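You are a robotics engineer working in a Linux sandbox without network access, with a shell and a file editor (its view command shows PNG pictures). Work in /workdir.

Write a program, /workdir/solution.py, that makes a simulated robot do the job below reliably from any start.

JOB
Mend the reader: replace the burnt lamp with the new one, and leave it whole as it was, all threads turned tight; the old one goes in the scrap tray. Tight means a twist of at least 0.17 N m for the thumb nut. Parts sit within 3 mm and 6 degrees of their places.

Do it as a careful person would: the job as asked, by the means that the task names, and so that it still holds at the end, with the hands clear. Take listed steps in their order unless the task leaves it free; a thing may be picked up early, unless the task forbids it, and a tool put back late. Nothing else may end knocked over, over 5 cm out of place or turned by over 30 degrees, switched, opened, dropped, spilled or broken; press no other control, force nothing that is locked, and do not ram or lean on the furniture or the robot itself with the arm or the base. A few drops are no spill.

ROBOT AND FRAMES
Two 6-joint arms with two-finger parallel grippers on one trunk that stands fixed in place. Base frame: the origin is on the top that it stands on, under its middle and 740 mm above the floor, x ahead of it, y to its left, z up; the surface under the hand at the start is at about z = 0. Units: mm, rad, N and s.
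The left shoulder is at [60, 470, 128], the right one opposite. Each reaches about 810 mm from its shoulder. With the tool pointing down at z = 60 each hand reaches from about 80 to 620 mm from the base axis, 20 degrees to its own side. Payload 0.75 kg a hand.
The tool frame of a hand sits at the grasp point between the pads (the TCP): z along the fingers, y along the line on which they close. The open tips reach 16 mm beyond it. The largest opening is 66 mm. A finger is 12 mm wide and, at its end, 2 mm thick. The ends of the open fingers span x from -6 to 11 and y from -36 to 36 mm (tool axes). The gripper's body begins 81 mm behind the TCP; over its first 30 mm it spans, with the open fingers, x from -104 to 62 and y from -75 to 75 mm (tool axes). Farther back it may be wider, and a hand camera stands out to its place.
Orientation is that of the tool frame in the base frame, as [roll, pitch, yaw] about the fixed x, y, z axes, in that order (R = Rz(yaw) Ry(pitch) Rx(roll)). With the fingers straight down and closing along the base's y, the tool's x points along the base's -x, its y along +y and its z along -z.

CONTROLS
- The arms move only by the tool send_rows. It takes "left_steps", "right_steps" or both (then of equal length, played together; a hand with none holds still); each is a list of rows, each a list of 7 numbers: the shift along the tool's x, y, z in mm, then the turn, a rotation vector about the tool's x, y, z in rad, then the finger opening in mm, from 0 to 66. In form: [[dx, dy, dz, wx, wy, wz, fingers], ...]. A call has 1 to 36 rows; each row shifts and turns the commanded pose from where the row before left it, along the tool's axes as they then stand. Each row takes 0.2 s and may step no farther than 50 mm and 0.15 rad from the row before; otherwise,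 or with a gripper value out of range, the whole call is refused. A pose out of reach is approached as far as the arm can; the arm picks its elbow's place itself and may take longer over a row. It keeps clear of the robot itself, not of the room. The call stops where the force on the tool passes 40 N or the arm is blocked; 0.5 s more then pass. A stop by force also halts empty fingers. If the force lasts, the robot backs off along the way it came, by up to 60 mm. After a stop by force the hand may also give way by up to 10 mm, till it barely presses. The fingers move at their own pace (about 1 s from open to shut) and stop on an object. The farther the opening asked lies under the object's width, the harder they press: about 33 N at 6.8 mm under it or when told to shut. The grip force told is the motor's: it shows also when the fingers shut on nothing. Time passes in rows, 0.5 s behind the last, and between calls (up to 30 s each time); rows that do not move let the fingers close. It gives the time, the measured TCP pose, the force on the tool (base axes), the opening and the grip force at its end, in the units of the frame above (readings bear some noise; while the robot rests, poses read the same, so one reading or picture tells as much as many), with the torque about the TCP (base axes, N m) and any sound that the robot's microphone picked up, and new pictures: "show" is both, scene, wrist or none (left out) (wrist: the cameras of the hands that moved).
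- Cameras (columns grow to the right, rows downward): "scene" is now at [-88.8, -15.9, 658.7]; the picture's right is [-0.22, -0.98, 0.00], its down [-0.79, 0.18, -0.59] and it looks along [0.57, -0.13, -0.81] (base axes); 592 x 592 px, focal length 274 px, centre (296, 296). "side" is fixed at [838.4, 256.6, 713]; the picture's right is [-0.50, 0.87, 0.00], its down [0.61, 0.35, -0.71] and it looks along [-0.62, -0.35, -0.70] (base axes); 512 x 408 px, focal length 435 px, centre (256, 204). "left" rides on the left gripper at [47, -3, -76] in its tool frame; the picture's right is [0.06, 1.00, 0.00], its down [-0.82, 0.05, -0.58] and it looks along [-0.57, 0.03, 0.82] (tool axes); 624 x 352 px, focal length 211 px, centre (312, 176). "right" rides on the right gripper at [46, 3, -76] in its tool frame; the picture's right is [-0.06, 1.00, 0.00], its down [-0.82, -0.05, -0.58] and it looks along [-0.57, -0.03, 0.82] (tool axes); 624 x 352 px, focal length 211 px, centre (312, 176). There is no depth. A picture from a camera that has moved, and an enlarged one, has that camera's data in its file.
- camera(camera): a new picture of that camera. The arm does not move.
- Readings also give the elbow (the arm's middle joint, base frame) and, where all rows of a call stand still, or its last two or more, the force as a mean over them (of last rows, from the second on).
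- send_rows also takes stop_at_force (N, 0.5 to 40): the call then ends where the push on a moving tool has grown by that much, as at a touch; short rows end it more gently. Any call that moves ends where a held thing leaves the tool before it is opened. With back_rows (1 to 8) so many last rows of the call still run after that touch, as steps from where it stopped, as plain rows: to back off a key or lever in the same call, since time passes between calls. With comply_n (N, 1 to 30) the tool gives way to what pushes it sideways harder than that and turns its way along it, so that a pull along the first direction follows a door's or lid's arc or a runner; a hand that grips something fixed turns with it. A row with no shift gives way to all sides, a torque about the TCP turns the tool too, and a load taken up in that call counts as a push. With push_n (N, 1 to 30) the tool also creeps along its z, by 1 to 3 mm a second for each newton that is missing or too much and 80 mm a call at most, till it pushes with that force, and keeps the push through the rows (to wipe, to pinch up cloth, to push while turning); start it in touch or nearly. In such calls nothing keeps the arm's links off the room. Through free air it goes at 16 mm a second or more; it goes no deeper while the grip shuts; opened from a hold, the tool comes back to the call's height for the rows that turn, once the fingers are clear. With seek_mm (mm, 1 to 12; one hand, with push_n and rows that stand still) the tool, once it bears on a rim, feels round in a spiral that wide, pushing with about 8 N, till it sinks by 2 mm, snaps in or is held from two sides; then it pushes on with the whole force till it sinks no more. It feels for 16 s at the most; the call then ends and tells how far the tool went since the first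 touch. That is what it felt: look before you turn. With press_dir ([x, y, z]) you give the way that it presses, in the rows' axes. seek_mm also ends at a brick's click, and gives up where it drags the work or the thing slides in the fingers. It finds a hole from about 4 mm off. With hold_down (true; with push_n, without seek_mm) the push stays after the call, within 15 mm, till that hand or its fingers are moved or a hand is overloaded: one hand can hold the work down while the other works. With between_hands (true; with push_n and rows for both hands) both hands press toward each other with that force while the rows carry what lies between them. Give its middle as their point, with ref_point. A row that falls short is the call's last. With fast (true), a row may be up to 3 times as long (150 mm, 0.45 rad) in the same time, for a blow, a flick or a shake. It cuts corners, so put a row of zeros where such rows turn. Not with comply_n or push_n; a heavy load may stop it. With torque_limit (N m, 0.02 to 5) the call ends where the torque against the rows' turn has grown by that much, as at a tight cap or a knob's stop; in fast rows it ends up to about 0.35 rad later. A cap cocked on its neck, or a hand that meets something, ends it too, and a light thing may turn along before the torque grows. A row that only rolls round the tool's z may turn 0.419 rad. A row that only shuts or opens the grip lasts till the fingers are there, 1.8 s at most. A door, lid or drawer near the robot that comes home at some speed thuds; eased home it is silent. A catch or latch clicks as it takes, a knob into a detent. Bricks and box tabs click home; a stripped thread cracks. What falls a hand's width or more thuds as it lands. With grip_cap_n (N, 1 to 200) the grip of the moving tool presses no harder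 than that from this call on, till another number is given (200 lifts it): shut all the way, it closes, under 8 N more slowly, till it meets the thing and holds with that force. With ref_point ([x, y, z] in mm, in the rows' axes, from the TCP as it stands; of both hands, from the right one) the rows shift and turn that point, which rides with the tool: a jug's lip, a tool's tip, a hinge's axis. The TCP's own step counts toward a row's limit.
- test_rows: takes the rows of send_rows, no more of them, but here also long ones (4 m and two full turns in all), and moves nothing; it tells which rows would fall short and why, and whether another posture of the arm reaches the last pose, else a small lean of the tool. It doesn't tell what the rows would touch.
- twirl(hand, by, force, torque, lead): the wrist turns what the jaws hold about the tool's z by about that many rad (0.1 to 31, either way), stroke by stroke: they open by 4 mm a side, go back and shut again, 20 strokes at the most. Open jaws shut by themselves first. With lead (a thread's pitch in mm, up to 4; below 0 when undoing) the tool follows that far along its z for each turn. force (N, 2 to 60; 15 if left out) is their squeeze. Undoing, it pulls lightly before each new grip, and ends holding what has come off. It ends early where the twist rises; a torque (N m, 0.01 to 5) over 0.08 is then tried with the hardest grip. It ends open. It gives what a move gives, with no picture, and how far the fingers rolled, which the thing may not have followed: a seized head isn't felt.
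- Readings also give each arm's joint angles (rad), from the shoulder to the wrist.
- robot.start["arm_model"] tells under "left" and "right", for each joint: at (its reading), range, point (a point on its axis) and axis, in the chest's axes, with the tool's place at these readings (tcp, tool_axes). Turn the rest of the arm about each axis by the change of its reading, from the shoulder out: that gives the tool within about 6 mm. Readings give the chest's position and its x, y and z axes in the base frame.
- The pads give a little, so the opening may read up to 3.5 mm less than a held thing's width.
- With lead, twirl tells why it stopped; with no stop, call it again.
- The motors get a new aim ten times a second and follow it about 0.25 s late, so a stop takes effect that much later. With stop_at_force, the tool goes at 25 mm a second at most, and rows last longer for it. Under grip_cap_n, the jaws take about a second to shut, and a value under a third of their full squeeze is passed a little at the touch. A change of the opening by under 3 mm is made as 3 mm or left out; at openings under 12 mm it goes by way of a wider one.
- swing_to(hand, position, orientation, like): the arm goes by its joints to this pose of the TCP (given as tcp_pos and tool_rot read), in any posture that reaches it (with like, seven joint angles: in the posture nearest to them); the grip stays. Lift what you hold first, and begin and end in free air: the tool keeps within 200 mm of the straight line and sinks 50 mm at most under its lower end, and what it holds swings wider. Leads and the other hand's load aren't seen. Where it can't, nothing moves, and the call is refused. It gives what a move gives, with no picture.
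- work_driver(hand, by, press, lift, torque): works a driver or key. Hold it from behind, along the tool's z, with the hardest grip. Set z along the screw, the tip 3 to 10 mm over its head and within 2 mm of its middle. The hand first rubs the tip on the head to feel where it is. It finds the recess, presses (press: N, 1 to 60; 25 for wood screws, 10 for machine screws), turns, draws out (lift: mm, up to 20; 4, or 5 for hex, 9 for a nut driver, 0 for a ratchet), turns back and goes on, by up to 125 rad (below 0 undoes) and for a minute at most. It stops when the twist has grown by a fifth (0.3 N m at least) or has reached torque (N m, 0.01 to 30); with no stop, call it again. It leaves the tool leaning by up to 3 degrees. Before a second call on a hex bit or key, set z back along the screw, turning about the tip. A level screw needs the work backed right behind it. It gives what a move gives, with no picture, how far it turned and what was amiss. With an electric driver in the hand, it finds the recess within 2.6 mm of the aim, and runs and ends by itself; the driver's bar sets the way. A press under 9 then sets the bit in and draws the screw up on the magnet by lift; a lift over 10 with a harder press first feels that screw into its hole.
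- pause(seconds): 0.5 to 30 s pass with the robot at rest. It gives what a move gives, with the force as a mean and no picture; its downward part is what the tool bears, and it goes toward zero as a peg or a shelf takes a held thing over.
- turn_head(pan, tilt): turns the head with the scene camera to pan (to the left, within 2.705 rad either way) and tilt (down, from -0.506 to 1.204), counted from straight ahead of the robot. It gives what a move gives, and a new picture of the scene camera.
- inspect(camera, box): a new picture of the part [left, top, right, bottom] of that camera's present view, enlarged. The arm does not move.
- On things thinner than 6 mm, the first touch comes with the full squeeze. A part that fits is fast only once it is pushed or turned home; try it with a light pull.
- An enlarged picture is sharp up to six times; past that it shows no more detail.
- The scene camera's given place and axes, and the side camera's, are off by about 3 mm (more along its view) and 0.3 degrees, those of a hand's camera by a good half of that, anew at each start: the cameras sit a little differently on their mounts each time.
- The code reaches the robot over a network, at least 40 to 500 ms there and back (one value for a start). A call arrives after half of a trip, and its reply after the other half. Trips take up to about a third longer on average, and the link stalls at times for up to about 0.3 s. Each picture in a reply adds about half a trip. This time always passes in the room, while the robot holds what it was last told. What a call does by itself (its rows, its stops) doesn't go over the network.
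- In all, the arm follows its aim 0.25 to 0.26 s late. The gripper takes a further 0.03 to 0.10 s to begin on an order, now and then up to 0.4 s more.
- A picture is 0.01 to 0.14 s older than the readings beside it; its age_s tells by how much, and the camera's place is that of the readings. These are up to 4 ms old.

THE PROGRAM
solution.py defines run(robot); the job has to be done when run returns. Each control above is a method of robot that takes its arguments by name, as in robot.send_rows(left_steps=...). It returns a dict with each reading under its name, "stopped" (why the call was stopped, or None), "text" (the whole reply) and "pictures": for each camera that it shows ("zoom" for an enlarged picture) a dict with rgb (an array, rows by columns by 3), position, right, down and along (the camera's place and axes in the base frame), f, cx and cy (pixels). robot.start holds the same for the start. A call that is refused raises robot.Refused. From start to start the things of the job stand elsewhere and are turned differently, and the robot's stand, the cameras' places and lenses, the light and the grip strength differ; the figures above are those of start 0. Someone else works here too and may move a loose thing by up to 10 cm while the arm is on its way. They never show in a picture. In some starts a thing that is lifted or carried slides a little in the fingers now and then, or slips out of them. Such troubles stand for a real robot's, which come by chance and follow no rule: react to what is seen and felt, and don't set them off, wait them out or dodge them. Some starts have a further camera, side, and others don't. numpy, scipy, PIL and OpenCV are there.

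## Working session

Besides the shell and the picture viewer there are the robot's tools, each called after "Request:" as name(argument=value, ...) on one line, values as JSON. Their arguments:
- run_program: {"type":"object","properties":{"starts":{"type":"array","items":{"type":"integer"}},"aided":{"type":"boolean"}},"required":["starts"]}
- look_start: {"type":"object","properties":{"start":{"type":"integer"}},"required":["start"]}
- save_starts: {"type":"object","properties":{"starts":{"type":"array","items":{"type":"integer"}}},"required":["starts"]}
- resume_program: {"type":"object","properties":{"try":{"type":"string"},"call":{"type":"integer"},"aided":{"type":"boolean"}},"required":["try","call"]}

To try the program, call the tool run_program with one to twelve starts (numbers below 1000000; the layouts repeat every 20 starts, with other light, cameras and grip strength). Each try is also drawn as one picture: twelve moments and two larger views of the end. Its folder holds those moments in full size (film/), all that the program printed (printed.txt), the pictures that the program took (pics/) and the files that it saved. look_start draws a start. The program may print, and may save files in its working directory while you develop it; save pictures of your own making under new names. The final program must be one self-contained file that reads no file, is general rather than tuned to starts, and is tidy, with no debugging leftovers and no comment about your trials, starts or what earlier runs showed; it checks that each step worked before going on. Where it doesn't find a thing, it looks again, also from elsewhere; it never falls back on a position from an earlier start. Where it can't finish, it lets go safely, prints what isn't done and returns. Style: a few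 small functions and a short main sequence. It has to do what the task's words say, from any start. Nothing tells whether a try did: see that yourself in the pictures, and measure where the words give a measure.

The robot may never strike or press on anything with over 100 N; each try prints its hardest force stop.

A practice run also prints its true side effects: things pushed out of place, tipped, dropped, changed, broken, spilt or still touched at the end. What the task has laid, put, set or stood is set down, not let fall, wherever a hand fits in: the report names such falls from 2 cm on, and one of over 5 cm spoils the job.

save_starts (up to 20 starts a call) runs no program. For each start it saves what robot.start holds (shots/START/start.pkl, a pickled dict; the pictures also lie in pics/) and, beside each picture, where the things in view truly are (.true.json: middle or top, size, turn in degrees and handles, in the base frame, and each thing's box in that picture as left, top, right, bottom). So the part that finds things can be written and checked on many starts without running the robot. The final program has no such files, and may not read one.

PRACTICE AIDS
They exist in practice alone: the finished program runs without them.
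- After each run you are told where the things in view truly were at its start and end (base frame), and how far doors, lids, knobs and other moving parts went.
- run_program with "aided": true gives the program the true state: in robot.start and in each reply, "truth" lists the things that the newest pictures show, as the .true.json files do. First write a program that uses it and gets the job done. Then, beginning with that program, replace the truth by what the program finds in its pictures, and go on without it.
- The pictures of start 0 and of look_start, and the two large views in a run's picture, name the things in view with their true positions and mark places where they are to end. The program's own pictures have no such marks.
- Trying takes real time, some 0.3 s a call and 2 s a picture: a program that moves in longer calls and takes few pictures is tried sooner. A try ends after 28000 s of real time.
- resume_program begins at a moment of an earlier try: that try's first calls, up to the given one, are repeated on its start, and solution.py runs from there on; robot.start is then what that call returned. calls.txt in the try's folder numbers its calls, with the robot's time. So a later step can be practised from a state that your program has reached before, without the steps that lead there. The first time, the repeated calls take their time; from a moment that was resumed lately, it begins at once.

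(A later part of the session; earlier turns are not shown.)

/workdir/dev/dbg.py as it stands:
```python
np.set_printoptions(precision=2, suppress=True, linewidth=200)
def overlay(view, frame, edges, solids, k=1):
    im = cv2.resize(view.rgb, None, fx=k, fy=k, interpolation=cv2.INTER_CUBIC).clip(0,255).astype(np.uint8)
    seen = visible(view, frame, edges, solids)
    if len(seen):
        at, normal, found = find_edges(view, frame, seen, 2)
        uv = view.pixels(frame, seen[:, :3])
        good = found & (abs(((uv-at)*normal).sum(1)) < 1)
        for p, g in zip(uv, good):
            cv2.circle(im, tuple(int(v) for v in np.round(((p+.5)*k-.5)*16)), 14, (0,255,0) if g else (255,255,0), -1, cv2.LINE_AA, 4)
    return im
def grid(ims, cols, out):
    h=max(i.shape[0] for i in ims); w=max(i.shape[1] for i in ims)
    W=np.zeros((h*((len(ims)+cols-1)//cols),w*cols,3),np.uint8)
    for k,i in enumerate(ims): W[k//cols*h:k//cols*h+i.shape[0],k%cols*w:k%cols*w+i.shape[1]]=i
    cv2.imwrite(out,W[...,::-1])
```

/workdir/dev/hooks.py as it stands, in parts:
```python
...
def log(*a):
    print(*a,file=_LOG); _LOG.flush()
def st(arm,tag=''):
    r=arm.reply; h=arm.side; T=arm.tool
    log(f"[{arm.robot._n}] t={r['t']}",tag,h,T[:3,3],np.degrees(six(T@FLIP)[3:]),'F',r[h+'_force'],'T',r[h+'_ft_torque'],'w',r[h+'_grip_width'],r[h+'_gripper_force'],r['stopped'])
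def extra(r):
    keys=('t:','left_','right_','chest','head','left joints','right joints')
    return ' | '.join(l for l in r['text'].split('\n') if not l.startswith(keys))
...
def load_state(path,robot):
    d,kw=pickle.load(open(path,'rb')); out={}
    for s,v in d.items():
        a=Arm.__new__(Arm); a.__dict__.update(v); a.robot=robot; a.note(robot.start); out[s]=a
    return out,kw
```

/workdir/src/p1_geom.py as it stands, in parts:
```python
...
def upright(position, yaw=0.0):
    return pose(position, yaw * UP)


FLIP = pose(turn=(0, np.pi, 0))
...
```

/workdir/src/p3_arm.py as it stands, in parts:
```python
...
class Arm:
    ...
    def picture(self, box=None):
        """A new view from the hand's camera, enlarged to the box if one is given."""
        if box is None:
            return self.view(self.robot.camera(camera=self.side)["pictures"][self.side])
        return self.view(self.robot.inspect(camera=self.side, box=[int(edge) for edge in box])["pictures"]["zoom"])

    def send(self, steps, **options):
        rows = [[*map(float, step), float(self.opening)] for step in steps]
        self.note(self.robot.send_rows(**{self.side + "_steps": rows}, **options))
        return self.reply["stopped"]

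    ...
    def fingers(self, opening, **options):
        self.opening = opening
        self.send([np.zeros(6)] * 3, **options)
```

View /tmp/a.png

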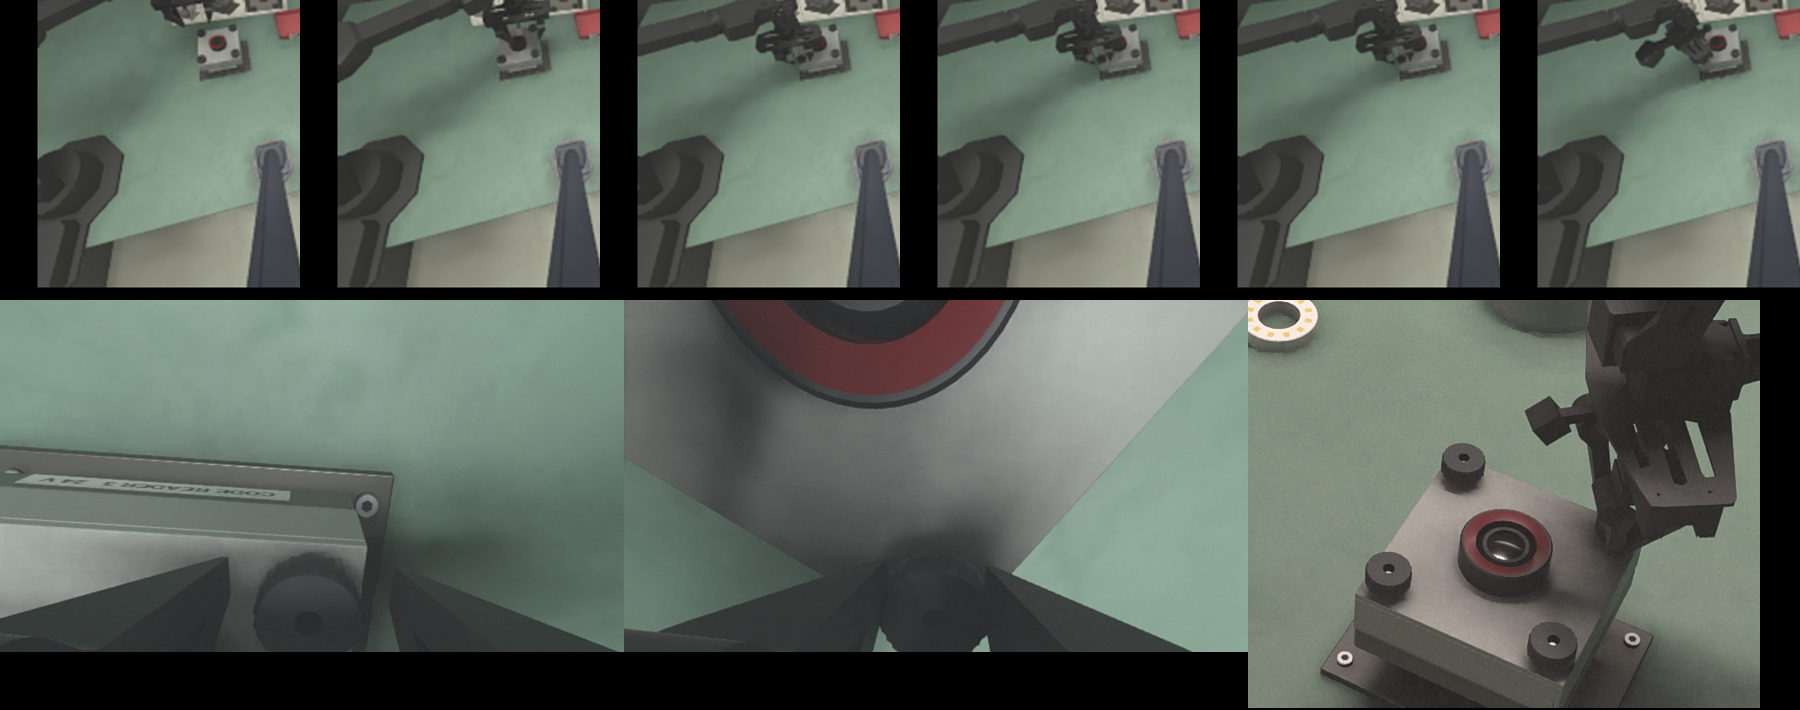

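```bash
cd /workdir && ls -la . src dev runs && cat build.sh && cat src/p1_geom.py src/p2_vision.py
```

```text
.:
total 68
drwxr-xr-x  9 agent agent  4096 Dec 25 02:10 .
drwxr-xr-x 22 root  root   4096 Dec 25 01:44 ..
drwxr-xr-x  2 agent agent  4096 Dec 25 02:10 __pycache__
-rwxr-xr-x  1 agent agent   194 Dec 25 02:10 build.sh
drwxr-xr-x  2 agent agent  4096 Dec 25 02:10 dev
-rw-r--r--  1 agent agent   654 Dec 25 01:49 mont.py
drwxr-xr-x  2 agent agent  4096 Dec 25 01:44 pics
drwxr-xr-x 13 agent agent  4096 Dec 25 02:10 runs
drwxr-xr-x 22 agent agent  4096 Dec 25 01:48 shots
-rw-r--r--  1 agent agent 20888 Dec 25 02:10 solution.py
drwxr-xr-x  2 agent agent  4096 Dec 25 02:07 src
drwxr-xr-x  3 agent agent  4096 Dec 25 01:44 start0

dev:
total 68
drwxr-xr-x 2 agent agent 4096 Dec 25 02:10 .
drwxr-xr-x 9 agent agent 4096 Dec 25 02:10 ..
-rw-r--r-- 1 agent agent 1563 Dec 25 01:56 a1.py
-rw-r--r-- 1 agent agent 2447 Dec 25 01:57 a2.py
-rw-r--r-- 1 agent agent 2010 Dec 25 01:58 a3.py
-rw-r--r-- 1 agent agent 1253 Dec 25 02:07 a4.py
-rw-r--r-- 1 agent agent  916 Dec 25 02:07 dbg.py
-rw-r--r-- 1 agent agent 1336 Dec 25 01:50 e1.py
-rw-r--r-- 1 agent agent 1623 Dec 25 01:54 e2.py
-rw-r--r-- 1 agent agent 1167 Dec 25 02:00 e3.py
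-rw-r--r-- 1 agent agent  998 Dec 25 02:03 e4.py
-rw-r--r-- 1 agent agent 1236 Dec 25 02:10 e5.py
-rw-r--r-- 1 agent agent 1281 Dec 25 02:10 hooks.py
-rw-r--r-- 1 agent agent 1259 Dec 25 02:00 kin0.py
-rw-r--r-- 1 agent agent  988 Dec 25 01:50 lib0.py
-rw-r--r-- 1 agent agent 1073 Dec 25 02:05 plot.py
-rw-r--r-- 1 agent agent 3456 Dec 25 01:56 vis0.py

runs:
total 52
drwxr-xr-x 13 agent agent 4096 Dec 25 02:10 .
drwxr-xr-x  9 agent agent 4096 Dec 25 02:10 ..
drwxr-xr-x  4 agent agent 4096 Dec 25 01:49 002_start0
drwxr-xr-x  4 agent agent 4096 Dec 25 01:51 003_start0
drwxr-xr-x  4 agent agent 4096 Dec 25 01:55 004_start0
drwxr-xr-x  4 agent agent 4096 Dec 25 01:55 004_start1
drwxr-xr-x  4 agent agent 4096 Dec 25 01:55 004_start5
drwxr-xr-x  4 agent agent 4096 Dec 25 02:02 005_start0
drwxr-xr-x  4 agent agent 4096 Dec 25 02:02 005_start1
drwxr-xr-x  4 agent agent 4096 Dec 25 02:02 005_start5
drwxr-xr-x  4 agent agent 4096 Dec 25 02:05 006_start0
drwxr-xr-x  4 agent agent 4096 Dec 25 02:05 006_start5
drwxr-xr-x  4 agent agent 4096 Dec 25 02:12 007_start0

src:
total 36
drwxr-xr-x 2 agent agent 4096 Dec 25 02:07 .
drwxr-xr-x 9 agent agent 4096 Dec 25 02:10 ..
-rw-r--r-- 1 agent agent 1642 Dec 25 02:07 p1_geom.py
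-rw-r--r-- 1 agent agent 6040 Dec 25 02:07 p2_vision.py
-rw-r--r-- 1 agent agent 9280 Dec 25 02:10 p3_arm.py
-rw-r--r-- 1 agent agent  493 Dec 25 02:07 p4_model.py
#!/bin/bash
# usage: build.sh [dev files...]
cd /workdir; cat src/p*.py > solution.py
if [ $# -gt 0 ]; then cat dev/dbg.py dev/hooks.py "$@" >> solution.py; fi
python3 -m py_compile solution.py
import cv2
import numpy as np
from scipy import ndimage
from scipy.optimize import least_squares
from scipy.spatial.transform import Rotation

UP = np.array([0.0, 0.0, 1.0])


class Failed(Exception):
    """A step that could not be done."""


# ---------------------------------------------------------------- poses

def pose(position=(0, 0, 0), turn=(0, 0, 0)):
    """A 4 x 4 pose from a position and a rotation vector or matrix."""
    result = np.eye(4)
    result[:3, :3] = turn if np.ndim(turn) == 2 else Rotation.from_rotvec(turn).as_matrix()
    result[:3, 3] = position
    return result


def upright(position, yaw=0.0):
    return pose(position, yaw * UP)


FLIP = pose(turn=(0, np.pi, 0))
inv = np.linalg.inv


def six(frame):
    """Position and rotation vector of a pose."""
    return np.r_[frame[:3, 3], Rotation.from_matrix(frame[:3, :3]).as_rotvec()]


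def nudged(frame, step):
    """The pose shifted and turned along its own axes."""
    return frame @ pose(step[:3], step[3:])


def raised(frame, height):
    return pose(height * UP) @ frame


def gap(a, b):
    """The shift and turn, in base axes, that take pose b to pose a."""
    return np.r_[a[:3, 3] - b[:3, 3], Rotation.from_matrix(a[:3, :3] @ b[:3, :3].T).as_rotvec()]


def carry(frame, points):
    return np.asarray(points, float) @ frame[:3, :3].T + frame[:3, 3]


def yaw_of(frame):
    return np.arctan2(-frame[0, 1], frame[1, 1])


def norm(vectors):
    return np.linalg.norm(vectors, axis=-1)


def slopes(function, at, step=1e-5):
    base = function(at)
    return np.array([function(at + step * axis) - base for axis in np.eye(len(at))]).T / step


# ---------------------------------------------------------------- fitting outlines to pictures

LIGHTER = np.array([1, 1, 1]) / 3
REDDER = np.array([1.0, -1.0, 0.0])
GREENER = np.array([-1.0, 1.5, -0.5])
ANY = np.zeros(3)


class View:
    """A picture with its camera; `hidden` tells which rays from the camera the fingers block."""

    def __init__(self, picture, hidden=None):
        self.rgb = cv2.GaussianBlur(picture["rgb"].astype(np.float32), (0, 0), 0.7)
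        self.f, self.centre = picture["f"], np.array([picture["cx"], picture["cy"]]) - 0.5
        axes = Rotation.from_matrix(np.c_[picture["right"], picture["down"], picture["along"]])
        self.given = self.camera = pose(picture["position"], axes.as_matrix())
        self.hidden = hidden or (lambda rays: np.zeros(rays.shape[:-1], bool))

    def pixels(self, frame, points):
        rays = carry(inv(self.camera) @ frame, points)
        return self.f * rays[..., :2] / np.maximum(rays[..., 2:], 1e-3) + self.centre

    def shows(self, pixels):
        rays = np.insert((pixels - self.centre) / self.f, 2, 1.0, axis=-1)
        inside = ((pixels > 2) & (pixels < np.array(self.rgb.shape[1::-1]) - 3)).all(-1)
        return inside & ~self.hidden(rays)

    def colours(self, pixels):
        at = [pixels[..., 1], pixels[..., 0]]
        return np.stack([ndimage.map_coordinates(self.rgb[..., c], at, order=1, mode="nearest") for c in range(3)], -1)


def rim(radius, z, change, side=0, at=(0, 0), count=48):
    """Edge points of a level circle: place, outward normal, outward change of colour, and the side it shows on
    (1: towards the camera, -1: away from it, 0: all round)."""
    angle = np.arange(count) * 2 * np.pi / count
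    out = np.c_[np.cos(angle), np.sin(angle), np.zeros(count)]
    return np.c_[[*at, z] + radius * out, out, np.tile([*change, side], (count, 1))]


def square(half, z, change, side=0, count=30):
    """Edge points of a level square, as `rim` gives them."""
    along = np.linspace(-0.92, 0.92, count)[:, None]
    return np.vstack([np.c_[half * (out + along * np.cross(UP, out)) + z * UP, np.tile([*out, *change, side], (count, 1))]
                      for out in np.array([[1, 0, 0], [0, 1, 0], [-1, 0, 0], [0, -1, 0]])])


def visible(view, frame, edges, solids):
    """The edge points that the camera sees; solids are upright cylinders (x, y, radius, top)."""
    eye = carry(inv(frame), view.camera[:3, 3])
    points, sight = edges[:, :3], eye - edges[:, :3]
    facing = (sight * edges[:, 3:6]).sum(1) / norm(sight)
    keep = ((edges[:, 9] == 0) | (facing * edges[:, 9] > 0.02)) & view.shows(view.pixels(frame, points))
    for x, y, radius, top in solids:
        reach = (top - points[:, 2]) / sight[:, 2]
        nearest = (([x, y] - points[:, :2]) * sight[:, :2]).sum(1) / norm(sight[:, :2]) ** 2
        passes = points[:, :2] + np.clip(nearest, 0, reach)[:, None] * sight[:, :2]
        own = abs(norm(points[:, :2] - [x, y]) - radius) < 0.5
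        keep &= (reach < 0.005) | own | (norm(passes - [x, y]) > radius + 0.7)
    return edges[keep]


def across(view, frame, edges):
    """Where the edge points fall in the picture, and their outward normals there."""
    at = view.pixels(frame, edges[:, :3])
    along = view.pixels(frame, edges[:, :3] + 0.1 * np.cross(UP, edges[:, 3:6])) - at
    normal = np.c_[along[:, 1], -along[:, 0]] / norm(along)[:, None]
    outward = view.pixels(frame, edges[:, :3] + 0.1 * edges[:, 3:6]) - at
    return at, normal * np.sign((outward * normal).sum(1))[:, None]


def strength(step, edges):
    """How well steps of colour (edge point, sample, rgb) match what each edge point expects."""
    change = edges[:, None, 6:9]
    either = np.hypot(step @ LIGHTER, 2 * step @ GREENER)
    return np.where(change.any(-1), (step * change).sum(-1), either)


def find_edges(view, frame, edges, reach):
    """Looks up to `reach` pixels across each edge point: found places, normals, and which were found."""
    at, normal = across(view, frame, edges)
    offsets = np.arange(-reach - 1, reach + 1.1, 0.5)
    colours = view.colours(at[:, None] + offsets[:, None] * normal[:, None])
    power = strength(colours[:, 2:] - colours[:, :-2], edges)
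    best = np.argmax(power[:, 1:-1], axis=1) + 1
    a, b, c = (power[np.arange(len(best)), best + k] for k in (-1, 0, 1))
    offset = offsets[best + 1] + 0.25 * (a - c) / np.minimum(a - 2 * b + c, -1e-6)
    return at + offset[:, None] * normal, normal, (b >= a) & (b >= c) & (b > 2)


def best_match(view, frames, edges):
    """Of many poses that differ little in their turn, the one whose edges show most clearly."""
    normal = across(view, frames[len(frames) // 2], edges)[1][:, None]
    at = np.stack([view.pixels(frame, edges[:, :3]) for frame in frames], 1)
    power = strength(view.colours(at + 1.5 * normal) - view.colours(at - 1.5 * normal), edges)
    return frames[np.argmax((np.tanh(power / 15) * view.shows(at)).sum(0))]


def fit_outline(view, guess, edges, solids, spread, reaches=(6, 4, 3, 2, 2)):
    """Fits a thing's pose to the picture; `spread` is the covariance of the guess along its own axes.
    Gives the pose, the information that the picture holds on it, and the share of edge points that match."""
    step, prior = np.zeros(6), inv(spread)
    for reach in reaches:
        seen = visible(view, nudged(guess, step), edges, solids)
        if len(seen) < 15:
            return guess, np.zeros((6, 6)), 0.0
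        at, normal, found = find_edges(view, nudged(guess, step), seen, reach)

        def misses(s):
            return ((view.pixels(nudged(guess, s), seen[:, :3]) - at) * normal).sum(1)

        slope = slopes(misses, step)
        for _ in range(5):
            miss = misses(step)
            weight = found / (1 + (miss * 5 / reach) ** 2)
            information = slope.T @ (weight[:, None] * slope)
            step = step - np.linalg.solve(information + prior, slope.T @ (weight * miss) + prior @ step)
    return nudged(guess, step), information, np.mean(found & (abs(miss) < 1))
```

```bash
cd /workdir && cat src/p3_arm.py src/p4_model.py dev/hooks.py dev/dbg.py dev/e5.py
```

```text
# ---------------------------------------------------------------- one arm

JOINTS = [0, 1, 3, 4, 5, 6]
STICTION = np.array([3.5, 9, 7, 2.5, 1.5, 4]) / 1000
# How far the arm may differ from its readings: joint zeros, sag of shoulder and elbow, the stand's
# place, the camera's place and turn on its mount, and the joints' scale.
DOUBT = np.r_[[0.04] * 6, 0.01, 0.01, 8, 8, 8, 2, 2, 2, [0.003] * 3, [0.01] * 6]
VIEW_NOISE = np.diag([0.15] * 3 + [0.001] * 3) ** 2


class Arm:
    """Moves one soft arm to true poses; it learns how they differ from its readings by looking at the reader."""

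    def __init__(self, robot, side):
        self.robot, self.side = robot, side
        model = robot.start["arm_model"][side]
        chest = np.array(robot.start["chest position"]).round()
        self.home = np.array(model["at"])[JOINTS]
        self.axes = np.array(model["axis"])[JOINTS] / norm(model["axis"])[JOINTS, None]
        self.pivots = np.array(model["point"])[JOINTS] + chest
        self.home_tool = pose(model["tcp"] + chest, Rotation.from_matrix(np.transpose(model["tool_axes"])).as_matrix())
        self.errors, self.doubt, self.sightings = np.zeros(len(DOUBT)), np.diag(DOUBT ** 2), []
        self.bias, self.opening = np.zeros(6), 66.0
        self.note(robot.start)
        self.mount = inv(self.read) @ View(robot.start["pictures"][side]).given
        self.aim = self.q + self.sag(self.q)

    def forward(self, q):
        """The tool's pose and Jacobian at the joint angles q."""
        frame, axes, pivots = np.eye(4), [], []
        turns = Rotation.from_rotvec(self.axes * (q - self.home)[:, None]).as_matrix()
        for axis, pivot, turn in zip(self.axes, self.pivots, turns):
            axes.append(frame[:3, :3] @ axis)
            pivots.append(carry(frame, pivot))
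            frame = frame @ pose(pivot - turn @ pivot, turn)
        frame = frame @ self.home_tool
        return frame, np.c_[np.cross(axes, frame[:3, 3] - pivots), axes].T

    def levers(self, q):
        """How far the tool lies out from the shoulder and from the elbow, in half metres."""
        return -self.forward(q)[1][2, 1:3] / 500

    def sag(self, q):
        """How far the aim must lie from q to hold the arm there."""
        return np.r_[0, -0.018 * self.levers(q), 0, 0, 0] + self.bias

    def true(self, q, errors=None):
        """The tool's true pose at the joint readings q."""
        e = self.errors if errors is None else errors
        off = e[:6] + np.r_[0, e[6:8] * self.levers(q), 0, 0, 0] + e[17:] * (q - self.home)
        return pose(e[8:11]) @ self.forward(q + off)[0]

    def eye(self, q, errors=None):
        e = self.errors if errors is None else errors
        return nudged(self.true(q, e), e[11:17]) @ self.mount

    def solve(self, goal):
        """The joint readings at which the tool is truly at the goal."""
        q = self.q.copy()
        q[5] += self.axes[5, 2] * (yaw_of(goal) - yaw_of(self.tool))
        for _ in range(40):
            miss = gap(goal, self.true(q))
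            if norm(miss[:3]) < 0.02 and norm(miss[3:]) < 1e-4:
                return q
            step = np.linalg.solve(self.forward(q)[1], miss)
            q += step * min(1, 0.3 / abs(step).max())
        raise Failed(f"the {self.side} arm does not reach {goal[:3, 3].round()}")

    def joints_at(self, read):
        """The joint readings, made finer by a read pose of the tool."""
        frame, jacobian = self.forward(self.q)
        weight = np.array([1, 1, 1, 200, 200, 200])
        system = np.r_[jacobian * weight[:, None], 50 * np.eye(6)]
        return self.q + np.linalg.lstsq(system, np.r_[gap(read, frame) * weight, np.zeros(6)], rcond=None)[0]

    def note(self, reply):
        self.reply = reply
        self.read = pose(reply[self.side + "_tcp_pos"], Rotation.from_euler("xyz", reply[self.side + "_tool_rot"]).as_matrix())
        self.q = np.array(reply[self.side + "_joint angles"])[JOINTS]
        self.q = self.joints_at(self.read)
        self.width = reply[self.side + "_grip_width"]

    @property
    def tool(self):
        return self.true(self.q)

    def view(self, picture):
        """A picture of this hand's camera, placed where the camera truly is."""
        lens = nudged(np.eye(4), self.errors[11:17]) @ self.mount
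        half = self.width / 2

        def hidden(rays):
            rays = rays @ lens[:3, :3].T
            x, y = np.moveaxis(lens[:2, 3] + rays[..., :2] * (16 - lens[2, 3]) / np.maximum(rays[..., 2:], 1e-3), -1, 0)
            return (abs(y) > half - 2.5) & (x < 9 - 0.12 * (abs(y) - half))

        view = View(picture, hidden)
        view.q = self.joints_at(view.given @ inv(self.mount))
        view.camera = self.eye(view.q)
        return view

    def calibrate(self, view, frame, edges, solids, reaches=(6, 4, 3, 2, 2), start=None):
        """Refines the arm's errors by a view of a thing whose pose is known. Gives the share of edges that match."""
        def apparent(e):
            return six(inv(frame) @ view.camera @ inv(self.eye(view.q, e)) @ frame)

        lever = slopes(apparent, self.errors)
        noise = slopes(lambda s: six(inv(frame) @ view.camera @ inv(nudged(view.camera, s)) @ frame), np.zeros(6))
        noise = noise @ VIEW_NOISE @ noise.T
        seen, information, share = fit_outline(view, frame if start is None else start, edges, solids,
                                               lever @ self.doubt @ lever.T + noise, reaches)
        if share > 0.5:
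            sizes, directions = np.linalg.eigh(np.linalg.solve(np.eye(6) + information @ noise, information))
            weight = (directions * np.sqrt(abs(sizes))).T
            self.sightings.append((view.q, inv(seen) @ view.camera, frame, weight))
            self.refit()
        return share

    def refit(self):
        def misses(scaled):
            return np.concatenate([scaled] + [weight @ six(camera @ inv(self.eye(q, scaled * DOUBT)) @ frame)
                                              for q, camera, frame, weight in self.sightings])

        best = least_squares(misses, self.errors / DOUBT, max_nfev=5)
        self.errors, self.doubt = best.x * DOUBT, inv(best.jac.T @ best.jac) * np.outer(DOUBT, DOUBT)

    def picture(self, box=None):
        """A new view from the hand's camera, enlarged to the box if one is given."""
        if box is None:
            return self.view(self.robot.camera(camera=self.side)["pictures"][self.side])
        return self.view(self.robot.inspect(camera=self.side, box=[int(edge) for edge in box])["pictures"]["zoom"])

    def send(self, steps, **options):
        rows = [[*map(float, step), float(self.opening)] for step in steps]
        self.note(self.robot.send_rows(**{self.side + "_steps": rows}, **options))
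        return self.reply["stopped"]

    def steps_to(self, aim, pace):
        """The steps of a smooth, straight move of the aim."""
        start, end = self.forward(self.aim)[0], self.forward(aim)[0]
        turn = max(abs(yaw_of(end) - yaw_of(start)), *abs(aim - self.aim)[3:])
        count = int(np.ceil(max(norm(gap(end, start)[:3]) / pace, turn / 0.09, 1)))
        share = np.linspace(0, 1, count + 1)
        path = [pose((1 - s) * start[:3, 3] + s * end[:3, 3], self.forward((1 - s) * self.aim + s * aim)[0][:3, :3])
                for s in share - 0.4 * np.sin(2 * np.pi * share) / (2 * np.pi)]
        return [six(inv(a) @ b) for a, b in zip(path, path[1:])]

    def drive(self, aim, pace=30, **options):
        """Moves the aim and lets the arm come to rest. Gives the reason if the robot stopped it."""
        steps = self.steps_to(aim, pace) + [np.zeros(6)] * 3
        self.aim = aim
        for first in range(0, len(steps), 36):
            stopped = self.send(steps[first:first + 36], **options)
            if stopped:
                self.aim = self.q + self.sag(self.q)
                return stopped

    def go(self, goal, within=None, pace=30):
        """Takes the tool to a true pose in free air; with `within` (mm) it goes on till it is that near."""
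        target = self.solve(goal)
        for attempt in range(14):
            if attempt:
                target = self.trimmed(goal)
            way = np.sign(target - self.q) * (abs(target - self.q) > 0.0006)
            stopped = self.drive(target + self.sag(target) + way * STICTION, pace)
            if stopped:
                raise Failed(f"the {self.side} arm was stopped: {stopped}")
            self.bias += 0.6 * np.clip(target - self.q, -0.02, 0.02) * (way != 0)
            miss = gap(goal, self.tool)
            if within is None or (norm(miss[:3] * [1, 1, 0.6]) < within and norm(miss[3:]) < 0.012 * max(within, 1)):
                break
        self.tries = attempt + 1
        return miss

    def trimmed(self, goal):
        """Joint readings for the goal that leave the wrist alone where it is nearly right."""
        target = self.solve(goal)
        left = np.r_[np.zeros(3), (self.q - target)[3:] * (abs(self.q - target)[3:] < 0.006)]
        jacobian = self.forward(target)[1][:3]
        return target + left - np.r_[np.linalg.solve(jacobian[:, :3], jacobian @ left), np.zeros(3)]

    def fingers(self, opening, **options):
        self.opening = opening
        self.send([np.zeros(6)] * 3, **options)

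STUDS = [(x, y) for x in (-47, 47) for y in (-47, 47)]
def reader_outline(nuts=STUDS):
    edges = [rim(23, 104, -REDDER), rim(16.33, 104, REDDER, count=36), rim(12.5, 102.4, -LIGHTER, count=24),
             rim(10.4, 102.4, LIGHTER, count=24), rim(24, 104, LIGHTER, -1), square(60, 88, ANY)]
    for at in nuts:
        edges += [rim(12.23, 102.7, LIGHTER, -1, at, 40), rim(3.27, 103, LIGHTER, -1, at, 12)]
    return np.vstack(edges), [(0, 0, 24, 104)] + [(*at, 12.3, 103) for at in nuts]
import pickle, time, os
_LOG=open('log.txt','w')
def log(*a):
    print(*a,file=_LOG); _LOG.flush()
def st(arm,tag=''):
    r=arm.reply; h=arm.side; T=arm.tool
    log(f"[{arm.robot._n}] t={r['t']}",tag,h,T[:3,3],np.degrees(six(T@FLIP)[3:]),'F',r[h+'_force'],'T',r[h+'_ft_torque'],'w',r[h+'_grip_width'],r[h+'_gripper_force'],r['stopped'])
def extra(r):
    keys=('t:','left_','right_','chest','head','left joints','right joints')
    return ' | '.join(l for l in r['text'].split('\n') if not l.startswith(keys))
def truth(r,name): return [(t['centre'],t['yaw'],t['tilt']) for t in r.get('truth',[]) if t['name']==name]
_go=Arm.go
def go(self,goal,within=None,*a,**k):
    m=_go(self,goal,within,*a,**k); log(f'[{self.robot._n}] go',self.side,goal[:3,3],within,'tries',self.tries,'miss',m[:3],np.degrees(m[3:]),'bias',self.bias*1000); return m
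Arm.go=go
def save_state(name,arms,**kw):
    pickle.dump(({a.side:{k:v for k,v in a.__dict__.items() if k not in('robot','reply')} for a in arms},kw),open(name+'.pkl','wb')); log('STATE',name,'after call',arms[0].robot._n)
def load_state(path,robot):
    d,kw=pickle.load(open(path,'rb')); out={}
    for s,v in d.items():
        a=Arm.__new__(Arm); a.__dict__.update(v); a.robot=robot; a.note(robot.start); out[s]=a
    return out,kw
np.set_printoptions(precision=2, suppress=True, linewidth=200)
def overlay(view, frame, edges, solids, k=1):
    im = cv2.resize(view.rgb, None, fx=k, fy=k, interpolation=cv2.INTER_CUBIC).clip(0,255).astype(np.uint8)
    seen = visible(view, frame, edges, solids)
    if len(seen):
        at, normal, found = find_edges(view, frame, seen, 2)
        uv = view.pixels(frame, seen[:, :3])
        good = found & (abs(((uv-at)*normal).sum(1)) < 1)
        for p, g in zip(uv, good):
            cv2.circle(im, tuple(int(v) for v in np.round(((p+.5)*k-.5)*16)), 14, (0,255,0) if g else (255,255,0), -1, cv2.LINE_AA, 4)
    return im
def grid(ims, cols, out):
    h=max(i.shape[0] for i in ims); w=max(i.shape[1] for i in ims)
    W=np.zeros((h*((len(ims)+cols-1)//cols),w*cols,3),np.uint8)
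    for k,i in enumerate(ims): W[k//cols*h:k//cols*h+i.shape[0],k%cols*w:k%cols*w+i.shape[1]]=i
    cv2.imwrite(out,W[...,::-1])
ZOOM=(156,0,468,176)
def hand(p,yaw=0): return upright(p,yaw)@FLIP
def run(robot):
    L,R=Arm(robot,'left'),Arm(robot,'right')
    R.go(hand([250,-320,260]))
    c=np.array(truth(robot.start,'reader cover')[0][0])*[1,1,0]; F=pose(c); E,S=reader_outline()
    L.go(hand(c+[-10,0,200]))
    v=L.picture(); g=np.arange(-36,37,2)
    log(L.calibrate(v,F,E,S,(8,6,4,3,2,2),best_match(v,[pose(c+[x,y,0]) for x in g for y in g],visible(v,F,E,S))))
    for p,yaw in (([0,0,170],1.2),([0,0,170],-1.2),([47,47,160],0),([47,-47,160],0),([-30,-30,160],0)):
        L.go(hand(c+p,yaw)); b=L.tool
        log(L.calibrate(L.picture(),F,E,S,(4,3,2,2)), L.calibrate(L.picture(ZOOM),F,E,S,(3,2,2)), gap(L.tool,b)[:3])
    log(L.errors/DOUBT)
    L.opening=40
    L.go(hand(c+[-47,47,135]),1)
    L.go(hand(c+[-47,47,108]),0.6)
    save_state('s1',[L,R],c=c)
    L.picture(ZOOM)
    for i in range(4):
        t0=time.time()
        r=robot.twirl(hand='left',by=-12.0,lead=-1.0); L.note(r); st(L,'twirl'); log(extra(r),time.time()-t0)
        L.picture(ZOOM); r=robot.inspect(camera='side',box=[260,170,380,290]); log(truth(r,'thumb nut'))
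        if L.width<27: break
    save_state('s2',[L,R],c=c)
    log(os.getcwd(), os.path.exists('/workdir/runs'))
```

```bash
cd /workdir && cat runs/007_start0/log.txt; cat runs/007_start0/calls.txt; ls runs/007_start0 runs/007_start0/pics; cat shots/0/pics/000_scene.true.json | head -c 3000; python3 -c "
import pickle
d=pickle.load(open('shots/0/start.pkl','rb'));print(d['arm_model']); print(d.keys())"
```

```text
[2] go right [ 250. -320.  260.] None tries 1 miss [ 0.59 -0.29 -2.31] [ 0.03  0.39 -0.1 ] bias [-3.79  2.04  2.98  2.82 -1.99 -2.48]
[3] go left [320. 100. 200.] None tries 1 miss [-1.21 -1.78  1.49] [-0.1  -0.12  0.03] bias [ 2.87  0.63 -3.93  0.    1.76  3.19]
0.9594594594594594
[5] go left [330. 100. 170.] None tries 1 miss [ 0.2  -0.14  1.  ] [-0.23  0.12 -0.09] bias [ 1.71  0.11 -5.13  2.46  2.26  0.89]
0.936 0.8486238532110092 [ 2.    0.27 -0.19]
[8] go left [330. 100. 170.] None tries 1 miss [1.63 0.3  2.66] [-0.36 -0.36 -0.17] bias [ 0.11 -2.55 -6.38  1.65  0.9  -2.42]
0.9518072289156626 0.8457943925233645 [ 0.19  0.06 -0.09]
[11] go left [377. 147. 160.] None tries 1 miss [ 0.5   0.52 -0.23] [-0.15  0.18  0.16] bias [-1.89 -2.4  -6.14  4.06  0.7  -2.93]
0.9090909090909091 0.7960526315789473 [0.25 0.29 0.02]
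[14] go left [377.  53. 160.] None tries 1 miss [ 0.01  0.21 -1.67] [0.51 0.08 0.26] bias [ -1.04   1.81 -10.24   1.42   5.34   0.36]
0.9109947643979057 0.7678571428571429 [-0.33  0.04 -1.06]
[17] go left [300.  70. 160.] None tries 1 miss [-2.19  0.95  1.84] [-0.37 -0.34 -0.1 ] bias [ 1.14 -6.82 -0.23  0.38 -1.17  1.59]
0.9746835443037974 0.8853503184713376 [-0.02 -0.03 -0.02]
[-0.51 -0.06 -0.34  1.85 -0.12  0.93  0.1   0.05 -0.5   0.54  0.06  1.11  0.05 -0.13  0.44  0.22 -0.07  0.09  0.15 -0.22 -0.09 -0.29  0.06]
[21] go left [283. 147. 135.] 1 tries 2 miss [ 0.09 -0.2  -0.33] [ 0.08  0.14 -0.04] bias [ 2.36 -3.53 -4.14  3.67  4.46 -0.05]
[28] go left [283. 147. 108.] 0.6 tries 7 miss [ 0.05 -0.24  0.69] [-0.13 -0.34 -0.29] bias [-2.97 -1.13 -3.58  1.32  3.36 -1.45]
STATE s1 after call 28
[30] t=79.6 twirl left [282.43 147.61 107.48] [  1.26   0.86 122.96] F [-1.2, -0.4, 0.1] T [0.12, -0.12, -0.13] w 24.2 13.0 the arm has no room for the strokes
fingers rolled: -1.798 | strokes: 5 | stopped: the arm has no room for the strokes 32.274057388305664
[([283.0, 147.0, 96.0], 9.0, 0), ([377.0, 147.0, 95.0], -90.0, 0), ([283.0, 53.0, 95.0], -90.0, 0), ([377.0, 53.0, 95.0], -90.0, 0)]
STATE s2 after call 32
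/workdir/runs/007_start0 True
1 3.1 s send_rows
2 5.0 s send_rows
3 5.2 s camera
4 9.5 s send_rows
5 9.7 s camera
6 10.1 s inspect
7 17.0 s send_rows
8 17.2 s camera
9 17.6 s inspect
10 22.1 s send_rows
11 22.3 s camera
12 22.7 s inspect
13 25.1 s send_rows
14 25.3 s camera
15 25.9 s inspect
16 28.2 s send_rows
17 28.4 s camera
18 29.0 s inspect
19 31.3 s send_rows
20 32.9 s send_rows
21 34.6 s send_rows
22 36.1 s send_rows
23 37.6 s send_rows
24 39.1 s send_rows
25 40.6 s send_rows
26 42.2 s send_rows
27 43.7 s send_rows
28 43.9 s inspect
29 79.6 s twirl
30 79.8 s inspect
31 80.1 s inspect
runs/007_start0:
calls.txt
film
film.png
log.txt
pics
printed.txt
s1.pkl
s2.pkl
solution.py

runs/007_start0/pics:
000_left.json
000_left.png
000_right.json
000_right.png
000_scene.json
000_scene.png
000_side.json
000_side.png
004_left.json
004_left.png
006_left.json
006_left.png
007_zoom.json
007_zoom.png
011_left.json
011_left.png
012_zoom.json
012_zoom.png
015_left.json
015_left.png
016_zoom.json
016_zoom.png
018_left.json
018_left.png
019_zoom.json
019_zoom.png
022_left.json
022_left.png
023_zoom.json
023_zoom.png
035_zoom.json
035_zoom.png
038_zoom.json
038_zoom.png
039_zoom.json
039_zoom.png
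{"time_s": 0.0, "things": [{"name": "new lamp", "centre": [137.0, -154.0, 6.0], "size": [56.0, 56.0, 12.0], "yaw": 14.0, "tilt": 0, "foot_top_z": [0.0, 12.0], "box": [319, 357, 342, 380]}, {"name": "reader cover", "centre": [330.0, 100.0, 81.0], "size": [120.0, 120.0, 46.0], "yaw": -90.0, "tilt": 0, "foot_top_z": [58.0, 104.0], "box": [190, 283, 243, 335]}, {"name": "thumb nut", "centre": [283.0, 147.0, 95.0], "size": [25.0, 25.0, 15.0], "yaw": -90.0, "tilt": 0, "foot_top_z": [88.0, 103.0], "box": [188, 316, 200, 327]}, {"name": "thumb nut", "centre": [377.0, 147.0, 95.0], "size": [25.0, 25.0, 15.0], "yaw": -90.0, "tilt": 0, "foot_top_z": [88.0, 103.0], "box": [189, 286, 200, 296]}, {"name": "thumb nut", "centre": [283.0, 53.0, 95.0], "size": [25.0, 25.0, 15.0], "yaw": -90.0, "tilt": 0, "foot_top_z": [88.0, 103.0], "box": [229, 309, 240, 320]}, {"name": "thumb nut", "centre": [377.0, 53.0, 95.0], "size": [25.0, 25.0, 15.0], "yaw": -90.0, "tilt": 0, "foot_top_z": [88.0, 103.0], "box": [226, 280, 236, 290]}, {"name": "scrap", "top": [420.0, -160.0, 4.0], "size": [134.0, 104.0], "yaw": -90.0}, {"name": "scrap tray", "centre": [420.0, -160.0, 15.0], "size": [140.0, 110.0, 30.0], "yaw": -90.0, "tilt": 0, "foot_top_z": [0.0, 30.0], "box": [280, 260, 333, 299]}, {"name": "leaflet", "centre": [599.0, 60.0, 133.0], "size": [420.0, 193.0, 265.0], "yaw": -92.0, "tilt": 0, "foot_top_z": [0.0, 265.0], "box": [129, 163, 296, 282]}]}{'left': {'at': [0.88488, 0.18937, 0.0, 1.23622, 0.00017, 1.73503, 0.88], 'range': [[-3.05433, 3.05433], [-1.81514, 1.22173], [0.0, 0.0], [0.03491, 3.10669], [-3.05433, 3.05433], [-1.8326, 2.19911], [-3.05433, 3.05433]], 'point': [[60.0, 470.0, -48.0], [60.0, 470.0, 0.0], [60.0, 470.0, 0.0], [132.8, 381.0, 283.5], [258.1, 227.9, 312.4], [320.8, 151.3, 326.9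], [319.5, 152.9, 222.2]], 'axis': [[0.0, 0.0, -1.0], [0.7738, 0.6334, 0.0], [0.0, 0.0, 0.0], [0.7738, 0.6334, 0.0], [-0.6267, 0.7657, -0.1447], [0.7739, 0.6334, -0.0002], [0.0121, -0.0146, 0.9998]], 'slides': [False, False, False, False, False, False, False], 'tcp': [318.5, 154.2, 127.2], 'tool_axes': [[-0.9999, 0.0041, 0.0114], [0.0043, 0.9999, 0.0145], [-0.0113, 0.0146, -0.9998]]}, 'right': {'at': [0.93166, 0.44488, 0.0, 0.85539, 0.00227, 1.86436, 0.92223], 'range': [[-3.05433, 3.05433], [-1.81514, 1.22173], [0.0, 0.0], [0.03491, 3.10669], [-3.05433, 3.05433], [-1.8326, 2.19911], [-3.05433, 3.05433]], 'point': [[60.0, -470.0, -48.0], [60.0, -470.0, 0.0], [60.0, -470.0, 0.0], [169.1, -323.2, 245.2], [284.1, -168.6, 298.6], [341.5, -91.2, 325.3], [339.9, -93.0, 220.6]], 'axis': [[0.0, 0.0, 1.0], [-0.8026, 0.5966, 0.0], [0.0, 0.0, 0.0], [-0.8026, 0.5966, 0.0], [0.5749, 0.7734, 0.2672], [-0.8029, 0.596, 0.0023], [-0.0155, -0.0172, -0.9997]], 'slides': [False, False, False, False, False, False, False], 'tcp': [338.5, -94.6, 125.7], 'tool_axes': [[-0.9998, -0.0091, 0.0149], [-0.0093, 0.9998, -0.017], [-0.0148, -0.0172, -0.9997]]}}
dict_keys(['stopped', 'text', 't', 'left_tcp_pos', 'left_tool_rot', 'left_force', 'left_ft_torque', 'left_grip_width', 'left_gripper_force', 'left_joint angles', 'left_elbow', 'right_tcp_pos', 'right_tool_rot', 'right_force', 'right_ft_torque', 'right_grip_width', 'right_gripper_force', 'right_joint angles', 'right_elbow', 'chest position', 'chest axes', 'head pan, tilt', 'pictures', 'arm_model'])
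```

View /workdir/start0/pics/000_side.png

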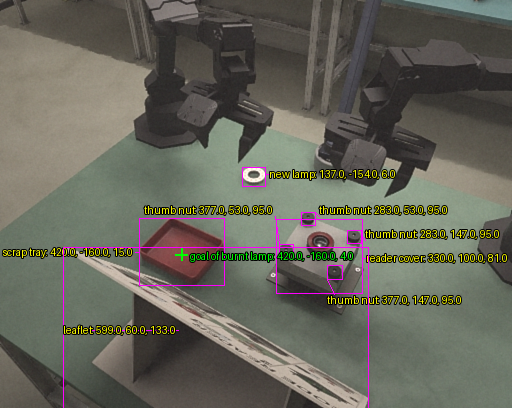

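View /workdir/start0/pics/000_scene.png

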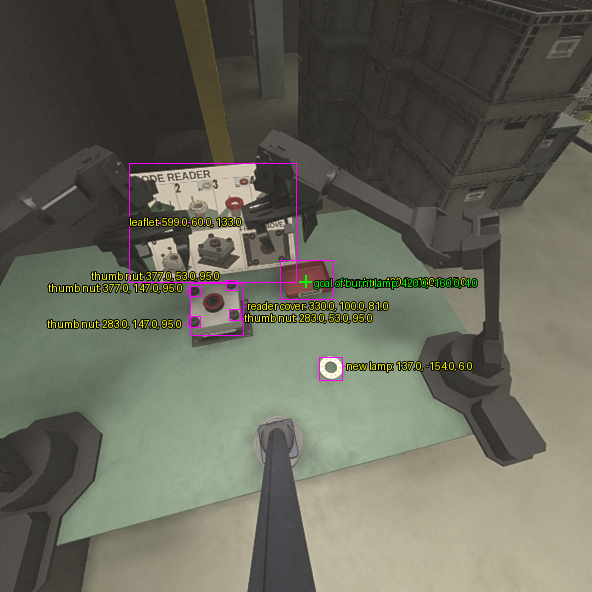

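```bash
cd /workdir && cat > dev/e6.py <<'EOF'
ZOOM=(156,60,468,236)
def hand(p,yaw=0): return upright(p,yaw)@FLIP
def nut(robot):
    r=robot.inspect(camera='side',box=[260,170,380,290]); log([ (t['centre'],t['yaw'],t['tilt'],t['foot_top_z']) for t in r['truth'] if t['name']=='thumb nut'][0])
def roll(A,to,rise=0,**k):
    d=to-A.aim[5]; n=int(np.ceil(abs(d)/0.41))
    A.aim=A.aim.copy(); A.aim[5]=to
    s=A.send([[0,0,0,0,0,-d/n]]*n+[np.zeros(6)],**k)
    return s
def run(robot):
    A,kw=load_state('/workdir/runs/007_start0/s1.pkl',robot); L=A['left']; c=kw['c']
    st(L,'start'); log(L.q,L.aim)
    L.opening=36
    for i in range(7):
        roll(L,-2.9); st(L,'back'); log(L.q)
        L.fingers(0); st(L,'shut')
        roll(L,2.9); st(L,'turned'); log(extra(L.reply)); nut(robot); L.picture(ZOOM)
        L.send([[0,0,-1.0,0,0,0],np.zeros(6)]); st(L,'up')
        L.fingers(36); st(L,'open'); nut(robot)
EOF
./build.sh dev/e6.py
```

```text
(no output)
```

Request:
resume_program(try="007_start0", call=27, aided=true)

```text
start 0: the program ran to its end; ended at 134 s after 56 calls; force stops 0; side effects: none; picture: runs/008_start0/film.png
truly, at the start (base frame, mm): new lamp middle [137.0, -154.0, 6.0], turned 14.0 degrees; reader cover middle [330.0, 100.0, 81.0], turned -90.0 degrees; thumb nut middle [283.0, 147.0, 95.0], turned -90.0 degrees; thumb nut middle [377.0, 147.0, 95.0], turned -90.0 degrees; thumb nut middle [283.0, 53.0, 95.0], turned -90.0 degrees; thumb nut middle [377.0, 53.0, 95.0], turned -90.0 degrees; scrap top [420.0, -160.0, 4.0], turned -90.0 degrees; scrap tray middle [420.0, -160.0, 15.0], turned -90.0 degrees; leaflet middle [599.0, 60.0, 133.0], turned -92.0 degrees
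truly, at the end (base frame, mm): new lamp middle [137.0, -154.0, 6.0], turned 14.0 degrees; reader cover middle [330.0, 100.0, 81.0], turned -90.0 degrees; thumb nut middle [283.0, 147.0, 101.0], turned 69.0 degrees; thumb nut middle [377.0, 147.0, 95.0], turned -90.0 degrees; thumb nut middle [283.0, 53.0, 95.0], turned -90.0 degrees; thumb nut middle [377.0, 53.0, 95.0], turned -90.0 degrees; scrap top [420.0, -160.0, 4.0], turned -90.0 degrees; leaflet middle [599.0, 60.0, 133.0], turned -92.0 degrees; scrap tray middle [420.0, -160.0, 15.0], turned -90.0 degrees
```

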